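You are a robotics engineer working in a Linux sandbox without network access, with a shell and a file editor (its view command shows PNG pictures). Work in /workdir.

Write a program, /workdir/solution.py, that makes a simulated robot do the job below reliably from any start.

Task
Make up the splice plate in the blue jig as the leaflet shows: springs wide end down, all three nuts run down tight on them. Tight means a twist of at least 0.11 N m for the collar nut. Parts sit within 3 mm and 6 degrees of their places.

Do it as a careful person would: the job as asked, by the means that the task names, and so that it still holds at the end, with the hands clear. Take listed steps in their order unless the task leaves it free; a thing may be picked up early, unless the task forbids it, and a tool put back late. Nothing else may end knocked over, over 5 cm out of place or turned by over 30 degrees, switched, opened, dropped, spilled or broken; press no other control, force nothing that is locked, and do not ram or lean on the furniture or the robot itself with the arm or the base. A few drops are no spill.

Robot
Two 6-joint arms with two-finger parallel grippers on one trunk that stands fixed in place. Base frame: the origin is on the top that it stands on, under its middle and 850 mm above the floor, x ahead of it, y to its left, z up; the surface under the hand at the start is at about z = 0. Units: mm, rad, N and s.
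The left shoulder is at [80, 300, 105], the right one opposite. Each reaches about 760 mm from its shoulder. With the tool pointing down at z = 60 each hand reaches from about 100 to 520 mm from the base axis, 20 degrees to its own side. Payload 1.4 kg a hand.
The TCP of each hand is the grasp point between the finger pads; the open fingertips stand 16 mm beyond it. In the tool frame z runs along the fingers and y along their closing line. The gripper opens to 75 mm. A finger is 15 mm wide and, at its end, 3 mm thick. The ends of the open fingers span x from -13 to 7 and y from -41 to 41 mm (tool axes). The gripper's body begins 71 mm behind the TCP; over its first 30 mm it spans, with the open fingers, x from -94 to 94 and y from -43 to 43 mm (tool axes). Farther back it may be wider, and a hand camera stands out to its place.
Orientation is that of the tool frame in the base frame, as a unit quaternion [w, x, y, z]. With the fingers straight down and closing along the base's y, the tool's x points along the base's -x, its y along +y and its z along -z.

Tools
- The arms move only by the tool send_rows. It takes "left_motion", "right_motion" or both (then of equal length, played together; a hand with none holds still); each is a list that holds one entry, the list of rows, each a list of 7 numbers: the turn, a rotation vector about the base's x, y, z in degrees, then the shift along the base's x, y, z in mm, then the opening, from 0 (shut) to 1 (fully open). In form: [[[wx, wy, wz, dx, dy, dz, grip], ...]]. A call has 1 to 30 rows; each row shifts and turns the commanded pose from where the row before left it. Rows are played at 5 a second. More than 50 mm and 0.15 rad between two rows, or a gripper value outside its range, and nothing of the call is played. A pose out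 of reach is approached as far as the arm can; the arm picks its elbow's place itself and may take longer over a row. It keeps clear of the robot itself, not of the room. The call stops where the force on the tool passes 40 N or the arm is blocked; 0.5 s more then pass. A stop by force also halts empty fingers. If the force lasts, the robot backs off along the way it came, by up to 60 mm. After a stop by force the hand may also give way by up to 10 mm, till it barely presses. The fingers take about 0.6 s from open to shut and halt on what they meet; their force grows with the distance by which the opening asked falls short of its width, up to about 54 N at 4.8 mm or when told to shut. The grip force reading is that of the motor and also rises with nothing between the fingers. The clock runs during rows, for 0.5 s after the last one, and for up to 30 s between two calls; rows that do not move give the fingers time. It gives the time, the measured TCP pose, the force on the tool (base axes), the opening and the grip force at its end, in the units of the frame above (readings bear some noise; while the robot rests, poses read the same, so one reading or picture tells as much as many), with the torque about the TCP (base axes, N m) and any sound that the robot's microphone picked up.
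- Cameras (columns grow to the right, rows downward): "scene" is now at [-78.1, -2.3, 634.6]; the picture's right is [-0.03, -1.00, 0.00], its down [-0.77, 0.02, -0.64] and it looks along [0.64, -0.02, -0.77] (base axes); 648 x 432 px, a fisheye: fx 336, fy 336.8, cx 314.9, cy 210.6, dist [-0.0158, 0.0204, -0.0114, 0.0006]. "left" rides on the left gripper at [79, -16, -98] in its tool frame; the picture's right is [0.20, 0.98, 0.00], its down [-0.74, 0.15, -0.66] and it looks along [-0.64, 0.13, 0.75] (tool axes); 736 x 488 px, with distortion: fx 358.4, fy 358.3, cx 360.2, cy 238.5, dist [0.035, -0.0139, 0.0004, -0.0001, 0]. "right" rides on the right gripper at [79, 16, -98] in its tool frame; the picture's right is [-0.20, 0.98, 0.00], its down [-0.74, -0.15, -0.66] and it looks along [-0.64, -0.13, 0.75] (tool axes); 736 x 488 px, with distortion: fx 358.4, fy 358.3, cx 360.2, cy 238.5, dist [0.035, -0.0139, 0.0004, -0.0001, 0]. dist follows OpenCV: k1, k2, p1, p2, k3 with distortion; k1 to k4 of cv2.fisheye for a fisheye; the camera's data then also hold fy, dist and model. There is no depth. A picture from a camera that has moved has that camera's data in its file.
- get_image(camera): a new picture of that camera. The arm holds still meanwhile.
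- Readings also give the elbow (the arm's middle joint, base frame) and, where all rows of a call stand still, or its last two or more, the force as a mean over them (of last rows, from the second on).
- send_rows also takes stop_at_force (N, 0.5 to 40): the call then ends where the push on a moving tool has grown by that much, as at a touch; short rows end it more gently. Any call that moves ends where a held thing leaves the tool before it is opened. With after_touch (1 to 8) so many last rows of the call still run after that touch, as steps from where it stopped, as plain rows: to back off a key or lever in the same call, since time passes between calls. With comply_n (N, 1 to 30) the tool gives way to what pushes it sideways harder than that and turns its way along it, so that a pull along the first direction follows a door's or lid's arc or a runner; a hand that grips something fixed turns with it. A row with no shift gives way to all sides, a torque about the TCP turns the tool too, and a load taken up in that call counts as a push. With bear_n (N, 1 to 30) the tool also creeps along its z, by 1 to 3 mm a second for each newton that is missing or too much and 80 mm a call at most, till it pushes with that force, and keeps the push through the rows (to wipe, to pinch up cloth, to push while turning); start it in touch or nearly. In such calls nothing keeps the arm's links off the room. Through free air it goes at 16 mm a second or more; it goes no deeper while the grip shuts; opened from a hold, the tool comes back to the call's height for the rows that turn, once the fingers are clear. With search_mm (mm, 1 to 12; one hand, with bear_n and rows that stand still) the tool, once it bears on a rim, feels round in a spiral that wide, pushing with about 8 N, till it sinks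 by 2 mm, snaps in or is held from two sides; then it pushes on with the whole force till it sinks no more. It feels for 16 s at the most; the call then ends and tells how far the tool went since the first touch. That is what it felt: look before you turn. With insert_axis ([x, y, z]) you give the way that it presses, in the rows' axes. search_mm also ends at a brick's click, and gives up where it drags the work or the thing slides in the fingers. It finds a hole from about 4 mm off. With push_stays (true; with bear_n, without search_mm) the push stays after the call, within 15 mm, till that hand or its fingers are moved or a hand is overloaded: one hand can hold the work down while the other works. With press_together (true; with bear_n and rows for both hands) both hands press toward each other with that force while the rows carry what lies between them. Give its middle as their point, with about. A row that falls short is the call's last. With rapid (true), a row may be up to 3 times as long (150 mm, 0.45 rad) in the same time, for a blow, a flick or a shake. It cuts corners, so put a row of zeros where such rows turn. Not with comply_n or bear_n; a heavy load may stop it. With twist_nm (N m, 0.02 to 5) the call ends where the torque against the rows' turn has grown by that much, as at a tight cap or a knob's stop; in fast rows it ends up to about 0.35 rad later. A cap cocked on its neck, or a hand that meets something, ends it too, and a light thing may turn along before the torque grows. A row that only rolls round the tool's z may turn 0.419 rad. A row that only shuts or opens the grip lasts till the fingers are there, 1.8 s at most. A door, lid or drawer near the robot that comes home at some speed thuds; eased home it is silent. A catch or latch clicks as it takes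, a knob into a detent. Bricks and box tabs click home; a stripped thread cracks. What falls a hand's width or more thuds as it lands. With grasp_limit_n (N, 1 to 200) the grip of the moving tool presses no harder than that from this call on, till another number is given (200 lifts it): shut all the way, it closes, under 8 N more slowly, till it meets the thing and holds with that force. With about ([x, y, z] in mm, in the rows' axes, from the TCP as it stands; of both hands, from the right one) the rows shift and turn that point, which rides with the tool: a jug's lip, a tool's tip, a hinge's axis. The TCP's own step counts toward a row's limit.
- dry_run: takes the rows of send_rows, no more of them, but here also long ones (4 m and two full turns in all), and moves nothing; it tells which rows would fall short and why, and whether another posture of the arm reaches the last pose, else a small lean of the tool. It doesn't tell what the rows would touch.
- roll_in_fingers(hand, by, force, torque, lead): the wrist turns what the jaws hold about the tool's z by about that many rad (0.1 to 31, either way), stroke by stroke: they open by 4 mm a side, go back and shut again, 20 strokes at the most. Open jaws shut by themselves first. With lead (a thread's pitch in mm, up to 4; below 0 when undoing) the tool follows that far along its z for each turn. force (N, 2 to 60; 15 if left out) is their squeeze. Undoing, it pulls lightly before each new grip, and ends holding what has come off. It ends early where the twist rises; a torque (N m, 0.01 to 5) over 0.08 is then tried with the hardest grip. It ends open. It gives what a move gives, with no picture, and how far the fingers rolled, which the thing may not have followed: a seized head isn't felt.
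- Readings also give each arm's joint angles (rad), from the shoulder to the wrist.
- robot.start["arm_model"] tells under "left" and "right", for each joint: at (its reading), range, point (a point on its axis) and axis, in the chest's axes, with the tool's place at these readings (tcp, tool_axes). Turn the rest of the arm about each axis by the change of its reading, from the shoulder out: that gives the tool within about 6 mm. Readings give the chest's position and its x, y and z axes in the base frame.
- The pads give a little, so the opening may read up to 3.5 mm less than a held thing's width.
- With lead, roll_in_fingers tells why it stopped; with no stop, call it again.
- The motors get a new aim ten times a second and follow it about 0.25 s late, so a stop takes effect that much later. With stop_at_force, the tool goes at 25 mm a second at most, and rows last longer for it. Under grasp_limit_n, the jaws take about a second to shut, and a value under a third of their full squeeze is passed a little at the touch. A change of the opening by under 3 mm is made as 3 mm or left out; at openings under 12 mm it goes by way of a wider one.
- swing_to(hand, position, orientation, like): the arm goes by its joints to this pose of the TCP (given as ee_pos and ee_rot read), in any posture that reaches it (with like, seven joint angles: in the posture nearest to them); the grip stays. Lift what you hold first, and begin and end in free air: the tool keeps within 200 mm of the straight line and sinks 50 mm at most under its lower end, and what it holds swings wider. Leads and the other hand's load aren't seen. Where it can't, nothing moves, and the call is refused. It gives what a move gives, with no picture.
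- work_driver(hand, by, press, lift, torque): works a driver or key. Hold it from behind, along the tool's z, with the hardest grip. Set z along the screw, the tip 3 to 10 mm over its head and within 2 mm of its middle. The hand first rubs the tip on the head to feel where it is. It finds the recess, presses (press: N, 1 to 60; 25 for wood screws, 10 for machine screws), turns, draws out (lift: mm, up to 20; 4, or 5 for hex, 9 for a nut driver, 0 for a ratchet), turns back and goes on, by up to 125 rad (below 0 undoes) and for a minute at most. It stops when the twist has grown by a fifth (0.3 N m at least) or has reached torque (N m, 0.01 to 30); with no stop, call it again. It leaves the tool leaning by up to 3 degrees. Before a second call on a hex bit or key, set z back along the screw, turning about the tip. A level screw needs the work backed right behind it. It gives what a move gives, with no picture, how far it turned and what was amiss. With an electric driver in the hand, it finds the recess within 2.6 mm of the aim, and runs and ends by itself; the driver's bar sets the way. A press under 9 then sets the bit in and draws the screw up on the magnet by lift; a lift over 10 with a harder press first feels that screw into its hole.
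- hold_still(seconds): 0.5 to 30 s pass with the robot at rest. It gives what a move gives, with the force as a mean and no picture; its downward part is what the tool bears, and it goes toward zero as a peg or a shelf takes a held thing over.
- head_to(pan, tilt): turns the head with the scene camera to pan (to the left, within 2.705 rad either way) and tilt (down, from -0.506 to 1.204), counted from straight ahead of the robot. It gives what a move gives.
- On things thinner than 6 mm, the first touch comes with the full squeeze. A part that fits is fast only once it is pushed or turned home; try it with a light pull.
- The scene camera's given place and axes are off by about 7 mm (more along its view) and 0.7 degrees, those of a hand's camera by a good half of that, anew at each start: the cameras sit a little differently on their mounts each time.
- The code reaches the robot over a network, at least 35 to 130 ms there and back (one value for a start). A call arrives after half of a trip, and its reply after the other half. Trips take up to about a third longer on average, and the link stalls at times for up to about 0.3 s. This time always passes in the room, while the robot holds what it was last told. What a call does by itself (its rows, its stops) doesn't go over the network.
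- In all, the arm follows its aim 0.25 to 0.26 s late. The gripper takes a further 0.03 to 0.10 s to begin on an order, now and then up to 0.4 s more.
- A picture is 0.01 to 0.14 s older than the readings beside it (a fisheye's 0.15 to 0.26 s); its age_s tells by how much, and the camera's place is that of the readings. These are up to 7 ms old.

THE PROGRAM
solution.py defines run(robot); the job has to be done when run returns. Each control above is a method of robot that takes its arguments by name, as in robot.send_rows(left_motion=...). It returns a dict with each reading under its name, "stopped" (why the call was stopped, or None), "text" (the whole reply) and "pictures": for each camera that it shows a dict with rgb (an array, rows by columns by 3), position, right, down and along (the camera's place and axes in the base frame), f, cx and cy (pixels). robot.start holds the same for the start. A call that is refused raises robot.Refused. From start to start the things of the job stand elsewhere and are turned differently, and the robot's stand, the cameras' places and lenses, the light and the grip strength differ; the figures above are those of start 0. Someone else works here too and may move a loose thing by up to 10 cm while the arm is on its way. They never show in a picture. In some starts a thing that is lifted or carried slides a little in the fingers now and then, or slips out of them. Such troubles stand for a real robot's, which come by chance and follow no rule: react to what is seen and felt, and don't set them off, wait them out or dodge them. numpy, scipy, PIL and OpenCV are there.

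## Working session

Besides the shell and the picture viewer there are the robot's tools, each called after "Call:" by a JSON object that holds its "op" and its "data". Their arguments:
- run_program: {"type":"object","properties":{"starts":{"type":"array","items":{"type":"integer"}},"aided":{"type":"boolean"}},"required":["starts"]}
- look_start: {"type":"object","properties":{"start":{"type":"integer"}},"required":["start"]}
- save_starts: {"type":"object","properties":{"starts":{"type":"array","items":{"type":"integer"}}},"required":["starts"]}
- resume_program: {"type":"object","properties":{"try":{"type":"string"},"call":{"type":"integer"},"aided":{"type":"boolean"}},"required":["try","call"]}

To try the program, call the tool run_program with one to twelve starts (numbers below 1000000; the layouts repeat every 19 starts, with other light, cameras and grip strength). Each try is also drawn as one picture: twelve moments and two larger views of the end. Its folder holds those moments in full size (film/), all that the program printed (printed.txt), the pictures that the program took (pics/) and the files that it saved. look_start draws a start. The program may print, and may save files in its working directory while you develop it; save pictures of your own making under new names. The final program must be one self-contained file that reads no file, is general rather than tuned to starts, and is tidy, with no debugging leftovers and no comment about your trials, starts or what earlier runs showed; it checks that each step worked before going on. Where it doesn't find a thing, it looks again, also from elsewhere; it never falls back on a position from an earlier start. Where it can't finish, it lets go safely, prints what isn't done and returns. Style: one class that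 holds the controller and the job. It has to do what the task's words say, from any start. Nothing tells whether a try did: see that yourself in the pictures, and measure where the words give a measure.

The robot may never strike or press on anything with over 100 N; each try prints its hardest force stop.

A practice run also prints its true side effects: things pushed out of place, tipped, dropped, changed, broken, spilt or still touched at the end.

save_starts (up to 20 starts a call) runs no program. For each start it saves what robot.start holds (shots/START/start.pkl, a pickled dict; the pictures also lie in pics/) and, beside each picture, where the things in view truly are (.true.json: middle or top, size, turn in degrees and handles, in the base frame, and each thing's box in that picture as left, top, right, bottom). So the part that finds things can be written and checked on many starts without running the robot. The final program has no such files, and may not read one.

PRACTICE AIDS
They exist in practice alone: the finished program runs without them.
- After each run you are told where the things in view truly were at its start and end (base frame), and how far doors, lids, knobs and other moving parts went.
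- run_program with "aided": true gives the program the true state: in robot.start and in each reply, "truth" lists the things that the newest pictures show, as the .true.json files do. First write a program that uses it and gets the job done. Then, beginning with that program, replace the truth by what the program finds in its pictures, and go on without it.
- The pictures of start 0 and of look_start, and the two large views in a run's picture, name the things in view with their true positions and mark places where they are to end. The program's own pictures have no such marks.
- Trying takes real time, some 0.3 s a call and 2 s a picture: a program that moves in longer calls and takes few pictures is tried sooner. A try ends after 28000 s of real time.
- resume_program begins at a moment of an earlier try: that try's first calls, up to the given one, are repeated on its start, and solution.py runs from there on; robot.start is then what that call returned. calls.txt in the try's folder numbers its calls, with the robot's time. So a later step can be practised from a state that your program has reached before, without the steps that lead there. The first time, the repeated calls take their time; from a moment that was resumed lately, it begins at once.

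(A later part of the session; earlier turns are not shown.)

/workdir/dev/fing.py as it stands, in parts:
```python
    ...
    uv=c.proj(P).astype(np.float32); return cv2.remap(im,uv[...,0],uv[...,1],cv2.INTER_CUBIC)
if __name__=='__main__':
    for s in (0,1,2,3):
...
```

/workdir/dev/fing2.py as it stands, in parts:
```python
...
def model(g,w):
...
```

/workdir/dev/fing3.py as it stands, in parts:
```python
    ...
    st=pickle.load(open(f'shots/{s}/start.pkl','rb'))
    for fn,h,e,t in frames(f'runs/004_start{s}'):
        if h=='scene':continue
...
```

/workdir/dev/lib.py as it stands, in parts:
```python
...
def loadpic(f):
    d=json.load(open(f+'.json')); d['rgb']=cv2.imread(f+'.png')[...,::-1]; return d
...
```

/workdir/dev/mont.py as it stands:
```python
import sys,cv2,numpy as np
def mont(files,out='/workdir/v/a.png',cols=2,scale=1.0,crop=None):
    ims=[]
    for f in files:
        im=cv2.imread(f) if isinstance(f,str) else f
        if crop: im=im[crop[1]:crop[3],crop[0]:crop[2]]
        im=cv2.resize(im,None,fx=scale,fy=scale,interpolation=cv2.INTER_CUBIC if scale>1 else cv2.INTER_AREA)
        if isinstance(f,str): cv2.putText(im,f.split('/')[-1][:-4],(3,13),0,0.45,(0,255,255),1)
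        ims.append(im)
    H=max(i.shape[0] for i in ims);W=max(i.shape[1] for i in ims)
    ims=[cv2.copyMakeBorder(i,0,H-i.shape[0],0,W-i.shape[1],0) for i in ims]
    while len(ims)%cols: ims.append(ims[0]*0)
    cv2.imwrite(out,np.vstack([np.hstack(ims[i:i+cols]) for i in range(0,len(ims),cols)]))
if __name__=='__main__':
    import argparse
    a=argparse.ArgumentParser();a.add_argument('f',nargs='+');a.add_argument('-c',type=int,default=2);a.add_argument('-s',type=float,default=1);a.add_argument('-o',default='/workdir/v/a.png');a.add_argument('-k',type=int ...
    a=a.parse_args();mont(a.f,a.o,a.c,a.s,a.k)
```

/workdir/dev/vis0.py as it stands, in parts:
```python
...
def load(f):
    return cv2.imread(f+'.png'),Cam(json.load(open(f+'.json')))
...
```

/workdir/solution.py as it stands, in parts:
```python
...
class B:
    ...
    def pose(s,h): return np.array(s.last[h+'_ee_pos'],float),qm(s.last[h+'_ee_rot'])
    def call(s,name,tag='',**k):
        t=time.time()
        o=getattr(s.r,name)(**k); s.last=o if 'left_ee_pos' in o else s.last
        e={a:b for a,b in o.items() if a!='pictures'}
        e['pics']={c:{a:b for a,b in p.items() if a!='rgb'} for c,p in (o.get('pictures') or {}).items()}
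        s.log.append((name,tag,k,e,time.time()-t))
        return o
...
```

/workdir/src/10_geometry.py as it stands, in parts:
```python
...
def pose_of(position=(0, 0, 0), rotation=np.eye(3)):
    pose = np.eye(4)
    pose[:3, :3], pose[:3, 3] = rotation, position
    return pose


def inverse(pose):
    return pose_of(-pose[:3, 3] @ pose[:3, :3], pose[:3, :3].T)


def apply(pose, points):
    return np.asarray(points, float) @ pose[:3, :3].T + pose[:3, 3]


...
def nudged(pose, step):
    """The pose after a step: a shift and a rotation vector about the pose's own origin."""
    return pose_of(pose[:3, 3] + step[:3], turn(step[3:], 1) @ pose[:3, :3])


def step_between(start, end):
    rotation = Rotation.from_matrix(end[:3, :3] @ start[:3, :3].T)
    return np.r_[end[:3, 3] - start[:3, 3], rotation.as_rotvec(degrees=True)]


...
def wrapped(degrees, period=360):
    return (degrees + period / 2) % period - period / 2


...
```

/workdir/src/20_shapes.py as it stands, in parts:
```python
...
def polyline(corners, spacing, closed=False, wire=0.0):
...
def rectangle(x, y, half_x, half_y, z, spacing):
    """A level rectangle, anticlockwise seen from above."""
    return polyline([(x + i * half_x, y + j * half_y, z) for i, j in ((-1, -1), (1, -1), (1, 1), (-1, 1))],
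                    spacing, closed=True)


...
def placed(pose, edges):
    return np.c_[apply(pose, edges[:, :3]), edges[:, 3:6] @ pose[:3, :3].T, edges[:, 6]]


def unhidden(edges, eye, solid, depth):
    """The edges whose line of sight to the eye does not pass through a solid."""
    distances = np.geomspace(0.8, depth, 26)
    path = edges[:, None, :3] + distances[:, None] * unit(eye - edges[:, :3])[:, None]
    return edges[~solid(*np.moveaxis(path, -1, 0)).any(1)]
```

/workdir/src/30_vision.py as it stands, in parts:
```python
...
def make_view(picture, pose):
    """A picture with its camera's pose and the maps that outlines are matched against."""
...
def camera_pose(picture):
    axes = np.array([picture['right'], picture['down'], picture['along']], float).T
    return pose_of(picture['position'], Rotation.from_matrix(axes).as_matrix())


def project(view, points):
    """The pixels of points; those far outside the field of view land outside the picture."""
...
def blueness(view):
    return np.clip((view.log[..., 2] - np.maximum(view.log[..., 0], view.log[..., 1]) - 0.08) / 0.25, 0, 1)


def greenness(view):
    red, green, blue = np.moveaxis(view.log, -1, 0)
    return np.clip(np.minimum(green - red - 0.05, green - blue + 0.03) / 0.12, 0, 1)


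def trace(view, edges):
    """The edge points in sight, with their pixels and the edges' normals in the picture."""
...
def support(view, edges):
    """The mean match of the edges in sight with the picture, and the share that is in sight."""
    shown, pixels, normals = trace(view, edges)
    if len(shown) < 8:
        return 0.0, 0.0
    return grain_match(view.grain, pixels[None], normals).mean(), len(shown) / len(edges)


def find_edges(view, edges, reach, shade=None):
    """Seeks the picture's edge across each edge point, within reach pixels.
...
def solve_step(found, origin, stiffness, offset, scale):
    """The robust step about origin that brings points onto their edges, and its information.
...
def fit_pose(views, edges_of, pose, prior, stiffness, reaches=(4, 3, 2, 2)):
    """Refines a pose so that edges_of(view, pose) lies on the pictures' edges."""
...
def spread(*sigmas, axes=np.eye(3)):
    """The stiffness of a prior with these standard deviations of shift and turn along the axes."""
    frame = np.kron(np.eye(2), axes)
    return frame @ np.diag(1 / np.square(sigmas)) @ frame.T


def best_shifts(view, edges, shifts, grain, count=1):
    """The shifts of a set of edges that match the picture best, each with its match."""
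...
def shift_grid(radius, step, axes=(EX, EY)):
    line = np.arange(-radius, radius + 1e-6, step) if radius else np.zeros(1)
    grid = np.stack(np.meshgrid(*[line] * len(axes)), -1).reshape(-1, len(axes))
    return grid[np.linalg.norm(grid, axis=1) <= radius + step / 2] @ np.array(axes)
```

View /workdir/v/a.png

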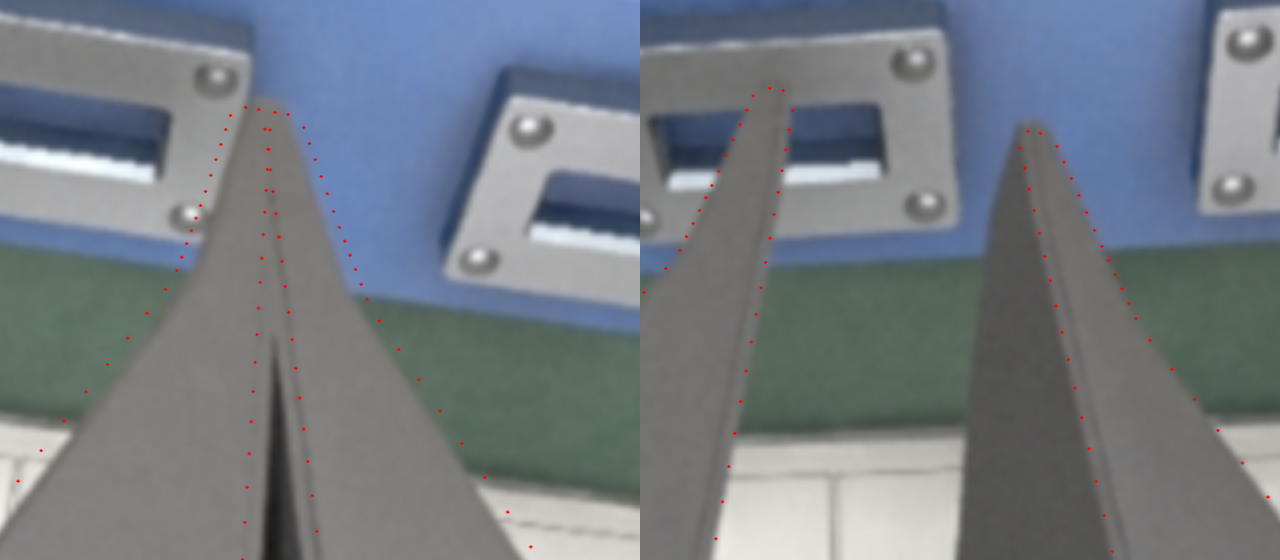

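```bash
cd /workdir
cat >> src/20_shapes.py <<'EOF'
BOARD_TOP, JIG_TOP, FRAME_TOP, PITCH = 12.0, 27.8, 36.0, 100.0
BOARD_X, BOARD_Y = (-100.0, 290.0), 425.0
POCKETS = (-PITCH, 0.0, PITCH)
LEAFLET_FOOT, LEAFLET_BACK, LEAFLET_SIDE, LEAFLET_TOP, LEAFLET_SLOPE = 96.0, 290.0, 210.0, 277.0, 0.506

FINGER_Z = np.array([-60.0, -48.0, -30.0, -11.0, 0.0, 15.0, 16.0])
FINGER_OUTER = np.array([24.0, 23.5, 16.1, 8.1, 5.95, 3.3, 3.1])
FINGER_INNER = 3.9 * (16 - FINGER_Z) / 68 - 0.4
FINGER_FAR = np.array([-70.0, -62.0, -46.5, -29.9, -20.3, -4.1, -3.0])
FINGER_NEAR = 7.0


def finger_edges(opening):
    """The edges of both fingers that their own camera sees, in the tool frame."""
    edges = []
    for side in (-1, 1):
        inner, outer = side * (opening / 2 + FINGER_INNER), side * (opening / 2 + FINGER_OUTER)
        near = np.full(len(FINGER_Z), FINGER_NEAR)
        edges += [polyline(np.c_[near, outer, FINGER_Z][1:6], 2.5),
                  polyline(np.c_[near, inner, FINGER_Z][[1, 5]], 3),
                  polyline(np.c_[FINGER_FAR, inner, FINGER_Z][[3, 4, 6]], 2.5),
                  polyline([(FINGER_FAR[-1], inner[-1], 16), (FINGER_NEAR - 2, inner[-1], 16)], 1.5),
                  polyline([(FINGER_NEAR, inner[-1], 16), (FINGER_NEAR, outer[-1], 16)], 1.5)]
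    return np.vstack(edges)


def finger_corners(opening, side):
    return np.vstack([np.c_[x, side * (opening / 2 + y), FINGER_Z]
                      for x in (np.full(len(FINGER_Z), FINGER_NEAR), FINGER_FAR) for y in (FINGER_INNER, FINGER_OUTER)])


def finger_solid(opening):
    def solid(x, y, z):
        side = np.abs(y) - opening / 2
        return ((z < 17) & (x < FINGER_NEAR + 0.7) & (x > np.interp(z, FINGER_Z, FINGER_FAR) - 1)
                & (side > np.interp(z, FINGER_Z, FINGER_INNER) - 0.7) & (side < np.interp(z, FINGER_Z, FINGER_OUTER) + 1))
    return solid


def in_leaflet(x, y, z, margin=0.0):
    return ((np.abs(y) < LEAFLET_SIDE + margin) & (z < LEAFLET_TOP + margin) & (x < LEAFLET_BACK + margin)
            & (x > LEAFLET_FOOT - margin + LEAFLET_SLOPE * (z - BOARD_TOP)))


def fixture_solid(covered):
    def solid(x, y, z):
        base = (np.abs(x) < 35.2) & (np.abs(y) < 134.6) & (z < JIG_TOP - 0.3)
        frames = (np.abs(x) < 19.8) & (np.abs(wrapped(y, PITCH)) < 29.7) & (np.abs(y) < 135) & (z < FRAME_TOP - 0.3)
        plate = covered & (np.abs(x) < 24.5) & (np.abs(y) < 128) & (z > FRAME_TOP - 1) & (z < FRAME_TOP + 6.5)
        return base | frames | plate | in_leaflet(x, y, z, 4)
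    return solid


def board_edges():
    edges = rectangle(np.mean(BOARD_X), 0, np.ptp(BOARD_X) / 2, BOARD_Y, BOARD_TOP, 7)
    return edges[(edges[:, 0] < BOARD_X[1] - 1) | (np.abs(edges[:, 1]) > LEAFLET_SIDE + 40)]


def blue_edges(eye):
    """The borders of the jig's blue as seen from the eye, with the blue to their left."""
    rim = rectangle(0, 0, 35.7, 135, JIG_TOP, 5)
    rim[(np.cross(rim[:, 3:6], EZ) * (eye - rim[:, :3])).sum(1) > 0, 2] = BOARD_TOP
    frames = np.vstack([rectangle(0, y, 20.2, 30, FRAME_TOP, 4) for y in POCKETS])
    frames[:, 3:6] *= -1
    return np.vstack([rim, frames])


def jig_edges():
    return np.vstack([rectangle(0, 0, 35.4, 135, JIG_TOP, 5), rectangle(0, 0, 36, 135, BOARD_TOP, 6)]
                     + [rectangle(0, y, *size) for y in POCKETS
                        for size in ((20.2, 30, FRAME_TOP, 3), (7.95, 18.9, FRAME_TOP, 3), (20, 30, JIG_TOP, 6))])


EOF
cat > src/40_arm.py <<'EOF'
# ------------------------------------------------------------------------------------------ arm
# Joint angles: azimuth, shoulder, elbow bend, wrist pitch, wrist yaw, roll.

SHOULDER_OUT, SHOULDER_UP, UPPER_ARM, FOREARM, WRIST_LINK = 20.0, 105.0, 264.05, 252.2, 74.0
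ELBOW_KINK = np.radians(13.77)
WRIST_IN_TOOL = np.array([-43.0, 0.0, -167.0])
JOINT_LOW = np.radians([-140, -85, 14, -86, -86, -116])
JOINT_HIGH = np.radians([140, 115, 158, 86.5, 86, 116])
DOWN = np.diag([-1.0, 1.0, -1.0])


def arm_points(base, joints):
    """The elbow, the wrist's pitch joint and the wrist's centre."""
    azimuth, shoulder, bend, pitch = joints[:4]
    slopes = shoulder + np.array([0, bend, bend + ELBOW_KINK + pitch])
    lengths = np.array([UPPER_ARM, FOREARM, WRIST_LINK])
    out = SHOULDER_OUT + np.cumsum(lengths * np.sin(slopes))
    return np.c_[base[0] + out * np.cos(azimuth), base[1] + out * np.sin(azimuth),
                 SHOULDER_UP + np.cumsum(lengths * np.cos(slopes))]


def spin(axis, angle):
    cos, sin, (i, j) = np.cos(angle), np.sin(angle), ((axis + 1) % 3, (axis + 2) % 3)
    matrix = np.eye(3)
    matrix[i, i], matrix[i, j], matrix[j, i], matrix[j, j] = cos, -sin, sin, cos
    return matrix


def tool_pose(base, joints):
    rotation = (spin(2, joints[0]) @ spin(1, joints[1:4].sum() + ELBOW_KINK)
                @ spin(0, joints[4]) @ spin(2, joints[5]))
    return pose_of(arm_points(base, joints)[2] - rotation @ WRIST_IN_TOOL, rotation)


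def joints_for(base, pose):
    """The joint angles for a tool pose; beyond reach the elbow comes out straight."""
    wrist = apply(pose, WRIST_IN_TOOL) - [base[0], base[1], SHOULDER_UP]
    azimuth = np.arctan2(wrist[1], wrist[0])
    local = spin(2, -azimuth) @ pose[:3, :3]
    slope = np.arctan2(local[0, 2], local[2, 2]) % (2 * np.pi)
    out = np.hypot(*wrist[:2]) - SHOULDER_OUT - WRIST_LINK * np.sin(slope)
    up = wrist[2] - WRIST_LINK * np.cos(slope)
    bend = np.arccos(np.clip((out ** 2 + up ** 2 - UPPER_ARM ** 2 - FOREARM ** 2) / (2 * UPPER_ARM * FOREARM), -1, 1))
    shoulder = np.arctan2(out, up) - np.arctan2(FOREARM * np.sin(bend), UPPER_ARM + FOREARM * np.cos(bend))
    return np.array([azimuth, shoulder, bend, slope - shoulder - bend - ELBOW_KINK,
                     np.arcsin(np.clip(-local[1, 2], -1, 1)), np.arctan2(local[1, 0], local[1, 1])])


def joint_errors(joints, errors):
    """How far the true joint angles are from those read: six offsets, and four joints' sag."""
    slopes = np.cumsum(joints[1:4]) + [0, 0, ELBOW_KINK]
    lever = np.sin(slopes)
    sag = [0, lever[0] + 0.7 * lever[1] - 1, lever[1] - 1 + 0.4 * lever[2], lever[2], np.sin(joints[4]), 0]
    return np.radians(errors[:6] + np.r_[0, errors[6:10], 0] * sag)


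ERROR_SIGMAS = np.r_[1.2, 2.0, 2.5, 2.5, 2.0, 3.0, 0.8, 0.8, 0.8, 0.8, 1.5, 1.5, 1.5]

EOF
cat > src/50_job.py <<'EOF'

# ------------------------------------------------------------------------------------------ job

class SpliceJob:
    """Drives both arms through the leaflet's steps, checking each with the hand cameras."""

    def __init__(self, robot):
        self.robot = robot
        self.reading = robot.start
        self.stand = np.eye(4)
        self.state = np.zeros(3 + 2 * len(ERROR_SIGMAS))
        self.covariance = np.diag(np.r_[12.0, 12.0, 2.0, ERROR_SIGMAS, ERROR_SIGMAS] ** 2)
        self.arms = []
        for index, side in enumerate(('left', 'right')):
            first = 3 + index * len(ERROR_SIGMAS)
            arm = SimpleNamespace(side=side, base=np.array(robot.start['arm_model'][side]['point'][0][:2]),
                                  errors=slice(first, first + len(ERROR_SIGMAS)), trim=np.eye(4), grip=1.0,
                                  calibrated=False, held=None)
            arm.command = self.read_pose(arm)
            arm.mount = inverse(arm.command) @ camera_pose(robot.start['pictures'][side])
            self.arms.append(arm)
        self.covered = False

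    # ------------------------------------------------------------------ readings and calibration

    def read_pose(self, arm):
        w, x, y, z = self.reading[f'{arm.side}_ee_rot']
        return pose_of(self.reading[f'{arm.side}_ee_pos'], Rotation.from_quat([x, y, z, w]).as_matrix())

    def opening(self, arm):
        return self.reading[f'{arm.side}_width']

    def footing(self, state):
        """The robot's base frame within the jig's frame."""
        return pose_of((*state[:2], 0), spin(2, np.radians(state[2]))) @ self.stand

    def modelled(self, arm, joints, state):
        errors = state[arm.errors]
        true = tool_pose(arm.base, joints + joint_errors(joints, errors))
        return self.footing(state) @ true @ pose_of(errors[10:])

    def tool(self, arm):
        """Where the tool truly is."""
        return arm.trim @ self.modelled(arm, joints_for(arm.base, self.read_pose(arm)), self.state)

    def joints_at(self, arm, pose):
        """The joint readings at which the tool truly has this pose."""
        errors = self.state[arm.errors]
        true = joints_for(arm.base, inverse(arm.trim @ self.footing(self.state)) @ pose @ pose_of(-errors[10:]))
        return true - joint_errors(true - joint_errors(true, errors), errors)

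    def look(self, arm):
        """Takes a picture with the hand's camera and corrects the arm's model by what is fixed in it."""
        picture = self.robot.get_image(camera=arm.side)['pictures'][arm.side]
        arm.trim = np.eye(4)
        view = make_view(picture, arm.mount)
        self.mask_gripper(view, self.opening(arm))
        view.arm = arm
        self.register(view)
        return view

    @staticmethod
    def mask_gripper(view, opening):
        """Marks what the gripper hides in a view whose pose is still that in the tool frame."""
        rail = [(x, y, z) for x in (10, -95) for y in (-opening / 2 - 26, opening / 2 + 26) for z in (-57, -68)]
        solids = [finger_corners(opening, side).reshape(4, -1, 3)[:, i:i + 2].reshape(-1, 3)
                  for side in (-1, 1) for i in range(len(FINGER_Z) - 1)]
        for corners in solids + [rail]:
            cv2.fillConvexPoly(view.clear, cv2.convexHull(project(view, corners).round().astype(np.int32)), 0)
        view.clear = cv2.erode(view.clear, np.ones((9, 9), np.uint8))

    def calibrate_mount(self, arm, pictures):
        """Finds how the camera sits on the hand from pictures of the open fingers."""
        edges = finger_edges(self.opening(arm))
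        views = [make_view(picture, arm.mount) for picture in pictures]
        grain = cv2.GaussianBlur(np.mean([view.grain for view in views], 0), (0, 0), 1.2)
        right, down, along = arm.mount[:3, :3].T
        _, shift = max((best_shifts(views[0], edges, shift_grid(11, 0.5, (right, down)) + depth * along, grain)[0]
                        for depth in np.arange(-12, 12.1, 3)), key=lambda best: best[0])
        fingers = fit_pose(views, lambda view, pose: placed(pose, edges), pose_of(shift), np.eye(4),
                           spread(5, 5, 5, 0.3, 0.3, 0.3), (4, 3, 2, 2, 2))
        if max(support(view, placed(fingers, edges))[0] for view in views) < 0.4:
            return False
        arm.mount = inverse(fingers) @ arm.mount
        return True

    def register(self, view):
        """Sets the view's pose by the jig and the board in it: one Kalman update of the arm's model."""
        arm = view.arm
        joints = joints_for(arm.base, self.read_pose(arm))
        expected = self.modelled(arm, joints, self.state)
        slopes = np.zeros((6, len(self.state)))
        for index in [0, 1, 2, *range(arm.errors.start, arm.errors.stop)]:
            changed = self.modelled(arm, joints, self.state + 0.01 * np.eye(len(self.state))[index])
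            slopes[:, index] = step_between(expected, changed) / 0.01
        doubt = slopes @ self.covariance @ slopes.T + np.diag(np.square([0.8, 0.8, 0.8, 0.25, 0.25, 0.25]))
        stiffness = np.linalg.inv(doubt)
        view.pose = expected @ arm.mount
        eye, solid = view.pose[:3, 3], fixture_solid(self.covered)
        board = unhidden(board_edges(), eye, solid, 300)
        border, fine = unhidden(blue_edges(eye), eye, solid, 60), unhidden(jig_edges(), eye, solid, 60)
        blue, green = blueness(view), greenness(view)
        widest = np.clip(4 * np.sqrt(np.trace(doubt[:3, :3])), 7, 60)
        tool = expected
        for reach in [*np.geomspace(widest, 5, 2 + int(widest / 10)), 3, 2, 2]:
            sets = (((border, blue), (board, green)) if reach > 4 else ((fine, None), (board, None)))
            found = [find_edges(view, edges, reach, shade) for edges, shade in sets]
            found = [(points, distance, -gradient) for points, distance, gradient in found]
            step, information = solve_step(found, tool[:3, 3], stiffness, step_between(expected, tool), reach / 2.5)
            tool = nudged(tool, step)
            view.pose = tool @ arm.mount
        view.anchored = support(view, fine)
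        if arm.calibrated or view.anchored[0] > 0.45:
            gain = self.covariance @ slopes.T
            self.state = self.state + gain @ stiffness @ step_between(expected, tool)
            self.covariance -= gain @ information @ np.linalg.inv(np.eye(6) + doubt @ information) @ gain.T
            arm.trim = tool @ inverse(self.modelled(arm, joints, self.state))
        view.tool = self.tool(arm)
        view.pose = view.tool @ arm.mount
        view.doubt = np.linalg.inv(stiffness + information)
        view.opening = self.opening(arm)

EOF
cat > dev/calib4.py <<'EOF'
from lib import *
class Fake:
    def __init__(s,start): s.start=start
    def get_image(s,camera): return {'pictures':{camera:s.pic}}
def replay(s,run,J,verbose=False,job=None,n=32):
    if job is None:
        st=pickle.load(open(f'/workdir/shots/{s}/start.pkl','rb')); job=SpliceJob(Fake(st)); job.stand=pose_of((-J[0]+6,-J[1]-5,0))
        for a in job.arms: ok=job.calibrate_mount(a,[st['pictures'][a.side]]); assert ok
    V=[];E=[]
    for fn,h,e,t in frames(run)[:n]:
        if h=='scene' or e is None: continue
        arm=job.arms[h=='right']; job.reading=e; job.robot.pic=loadpic(fn); arm.trim=np.eye(4); p0=job.tool(arm)
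        v=job.look(arm); v.fn=fn; V.append(v); d=step_between(p0,v.tool)
        if v.anchored[0]>.45: arm.calibrated=True
        E.append(d)
        if verbose: print(fn[-9:],v.tool[:3,3].round(),d.round(1),np.round(v.anchored,2),np.sqrt(np.diag(v.doubt)).round(1))
    return job,V,np.array(E)
if __name__=='__main__':
    np.set_printoptions(linewidth=200,suppress=True)
    for s,J in [(0,(280,100)),(7,(280,50)),(8,(230,100)),(19,(280,100))]:
        job,V,E=replay(s,f'runs/004_start{s}',J,s==7)
        print(s,job.footing(job.state)[:2,3].round(1),job.state[2].round(1),job.state[3:16].round(1),job.state[16:].round(1))
        job,V,E=replay(s,f'runs/004_start{s}',J,False,job); print('  rms 2nd pass',np.sqrt((E**2).mean(0)).round(2),abs(E).max(0).round(1))
EOF
time python3 dev/calib4.py
```

```text
0 [-280.7 -100.8] -1.6 [ 1.2 -0.3  0.4  1.5 -1.3  1.6  0.3  1.   0.9 -0.1 -0.6 -0.3 -0.3] [ 2.2 -0.1 -0.5 -2.3  0.2  0.1  0.1  0.3  0.7  0.1 -0.7 -0.  -0.4]
  rms 2nd pass [0.61 0.49 0.63 0.21 0.16 0.13] [1.5 1.1 1.4 0.5 0.3 0.3]
/003_left [  1. 106. 135.] [-4.6 10.8  2.7  0.8  1.9  0.4] [0.87 0.67] [0.3 0.2 0.2 0.1 0.2 0.1]
/006_left [  3.   6. 132.] [-0.4  0.  -0.9  0.2 -0.1 -0.1] [0.86 0.96] [0.3 0.2 0.2 0.1 0.2 0. ]
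/008_left [  5. -71. 112.] [ 0.6  1.  -1.   0.2 -0.2 -0.1] [0.86 1.  ] [0.3 0.2 0.2 0.1 0.2 0.1]
/010_left [  0.   6. 130.] [-0.7 -0.3 -0.9  0.2  0.1  0. ] [0.87 0.97] [0.3 0.2 0.2 0.1 0.2 0. ]
/013_left [-0.  8. 91.] [-0.6  0.3 -0.3  0.1 -0.  -0.1] [0.84 0.94] [0.2 0.1 0.2 0.1 0.1 0. ]
/015_left [  2.   6. 130.] [ 0.3 -0.2 -0.7  0.1 -0.1  0.1] [0.87 0.96] [0.3 0.2 0.2 0.1 0.1 0. ]
/017_left [  2.   8. 103.] [ 0.   0.6  0.6  0.  -0.1  0. ] [0.87 0.7 ] [0.3 0.2 0.2 0.1 0.2 0.1]
/020_left [  2.  10. 100.] [-0.8  0.3 -1.2  0.1  0.3  0. ] [0.86 0.71] [0.3 0.2 0.4 0.2 0.2 0.1]
/022_left [  2.   6. 103.] [-1.  -1.4  0.8  0.1 -0.  -0.2] [0.87 0.69] [0.3 0.2 0.2 0.1 0.2 0.1]
/025_left [ 1.  9. 99.] [-0.7  0.1 -0.6  0.1 -0.  -0.2] [0.84 0.97] [0.2 0.1 0.2 0.1 0.1 0. ]
/027_left [  1.   9. 100.] [-1.1 -0.  -0.   0.3  0.  -0.2] [0.87 0.56] [0.3 0.1 0.2 0.1 0.2 0. ]
/030_left [  4.   8. 101.] [ 0.7  0.4  0.2 -0.  -0.2  0.1] [0.84 0.95] [0.2 0.1 0.2 0.1 0.1 0. ]
/032_left [-19.  11. 106.] [-1.3  1.  -2.3  0.6  0.5 -0.3] [0.81 0.92] [0.2 0.2 0.2 0.1 0.1 0.1]
/034_left [  0.   6. 110.] [-0.4 -1.  -0.5  0.2 -0.2 -0.1] [0.82 0.81] [0.2 0.1 0.2 0.1 0.1 0.1]
/037_left [ -4.   9. 104.] [ 0.4 -0.6  0.3 -0.  -0.2 -0.2] [0.82 0.93] [0.2 0.1 0.2 0.1 0.1 0. ]
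/039_left [-24. -66. 112.] [-0.6  0.3  0.   0.3  0.1 -0.4] [0.67 0.54] [0.3 0.2 0.3 0.1 0.1 0.1]
/042_left [-54. 108. 129.] [ 0.4  0.2  0.2 -0.1 -0.1  0.1] [0.85 0.84] [0.3 0.2 0.3 0.1 0.2 0. ]
/044_left [ -3. 205. 128.] [ 1.3 -0.5  0.5 -0.6 -0.1  0.2] [0.68 0.36] [0.3 0.4 0.3 0.1 0.1 0.1]
/046_left [ -0. 299. 128.] [ 2.1 -2.7 -0.4 -0.6 -0.5  0.2] [0.59 0.1 ] [0.5 0.7 0.3 0.2 0.1 0.1]
/049_left [ 98. 327. 129.] [ 0.9 -1.4  0.3 -0.2 -0.3  0.1] [0. 0.] [0.9 0.7 0.7 0.2 0.2 0.2]
/051_left [ 95. 392. 124.] [ 1.3 -0.7  0.9 -0.3 -0.4 -0.1] [0. 0.] [1.  0.6 0.7 0.2 0.2 0.1]
/054_left [ -4. 205. 180.] [-0.9 -0.5  1.2 -0.3  0.1  0.1] [0.89 0.36] [0.4 0.4 0.3 0.1 0.1 0.1]
079_right [   6. -320.  130.] [0. 0. 0. 0. 0. 0.] [0. 0.] [7.3 2.  0.8 0.5 0.8 0.5]
081_right [   6. -319.   72.] [0. 0. 0. 0. 0. 0.] [0. 0.] [17.1  5.3  9.3  1.4  2.9  2.3]
084_right [   3. -256.   70.] [0. 0. 0. 0. 0. 0.] [0.43 0.11] [1.5 1.3 0.7 0.4 0.6 0.5]
086_right [  -1. -194.  131.] [-8.4  6.6  2.8  1.5 -3.2 -3.7] [0.91 0.33] [0.4 0.3 0.3 0.1 0.1 0.1]
088_right [ -3. -94. 114.] [-2.7  0.4 -2.8 -0.4 -0.1  0.1] [0.87 0.66] [0.2 0.2 0.2 0.1 0.2 0.1]
091_right [ -6. -88. 112.] [-2.1  1.3 -0.6  0.   0.1 -0.1] [0.86 0.77] [0.2 0.2 0.3 0.1 0.1 0.1]
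093_right [-10. -91. 111.] [-2.2 -0.  -0.8 -0.1 -0.  -0. ] [0.85 0.92] [0.3 0.2 0.3 0.1 0.2 0.1]
095_right [-11. -44. 117.] [-2.5 -2.  -2.4 -0.3  0.4  0.3] [0.79 0.71] [0.3 0.2 0.3 0.1 0.1 0. ]
098_right [ -3. -90. 111.] [-1.   0.4 -0.4 -0.1 -0.2  0.2] [0.86 0.85] [0.2 0.2 0.3 0.1 0.1 0.1]
100_right [  -1. -191.  131.] [ 1.5 -0.5  0.5  0.  -0.1 -0. ] [0.9  0.33] [0.3 0.3 0.2 0.1 0.1 0.1]
7 [-279.7  -45.8] -2.3 [ 2.  -0.4  0.7  2.   0.1 -0.6  0.5  0.4  0.9 -0.1 -0.3  0.2 -0.9] [ 2.1 -1.3  1.  -3.   0.5  4.1  1.1  0.7  0.7  0.1 -1.4  0.6 -0.8]
  rms 2nd pass [0.71 0.54 0.69 0.18 0.16 0.14] [1.2 1.3 1.5 0.5 0.3 0.3]
8 [-235.3 -102. ] 0.7 [-1.1 -0.4 -0.5 -1.7 -0.3  3.5  0.1  0.8  0.8 -0.2 -0.2  0.3  0.1] [ 0.2  0.9 -1.3  0.6  3.7  2.  -0.1  0.7  1.   0.1 -0.3 -0.4 -0.2]
  rms 2nd pass [0.57 0.63 0.55 0.27 0.14 0.16] [1.7 1.9 1.1 0.6 0.3 0.3]
19 [-274.7 -100.9] -0.5 [-0.  -0.2  0.2  1.5 -1.4  1.3  0.1  0.8  0.6 -0.3 -0.4 -0.1 -0.3] [ 0.9  0.3 -0.8 -2.   0.   0.5 -0.3  0.   0.3 -0.  -0.5 -0.6 -1. ]
  rms 2nd pass [0.56 0.53 0.47 0.21 0.17 0.17] [1.4 1.  1.1 0.5 0.3 0.4]
real	0m20.360s
user	0m19.108s
sys	0m1.118s
```

```bash
cd /workdir; ls; wc -l src/*.py dev/*.py
```

```text
dev
pics
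runs
shots
solution.py
src
start0
v
   74 src/10_geometry.py
  112 src/20_shapes.py
  189 src/30_vision.py
   58 src/40_arm.py
  122 src/50_job.py
   34 dev/base0.py
   88 dev/calib0.py
   32 dev/calib1.py
   40 dev/calib2.py
   40 dev/calib3.py
   23 dev/calib4.py
   27 dev/fing.py
   44 dev/fing2.py
   56 dev/fing3.py
   25 dev/lib.py
   17 dev/mont.py
   26 dev/vis0.py
 1007 total
```

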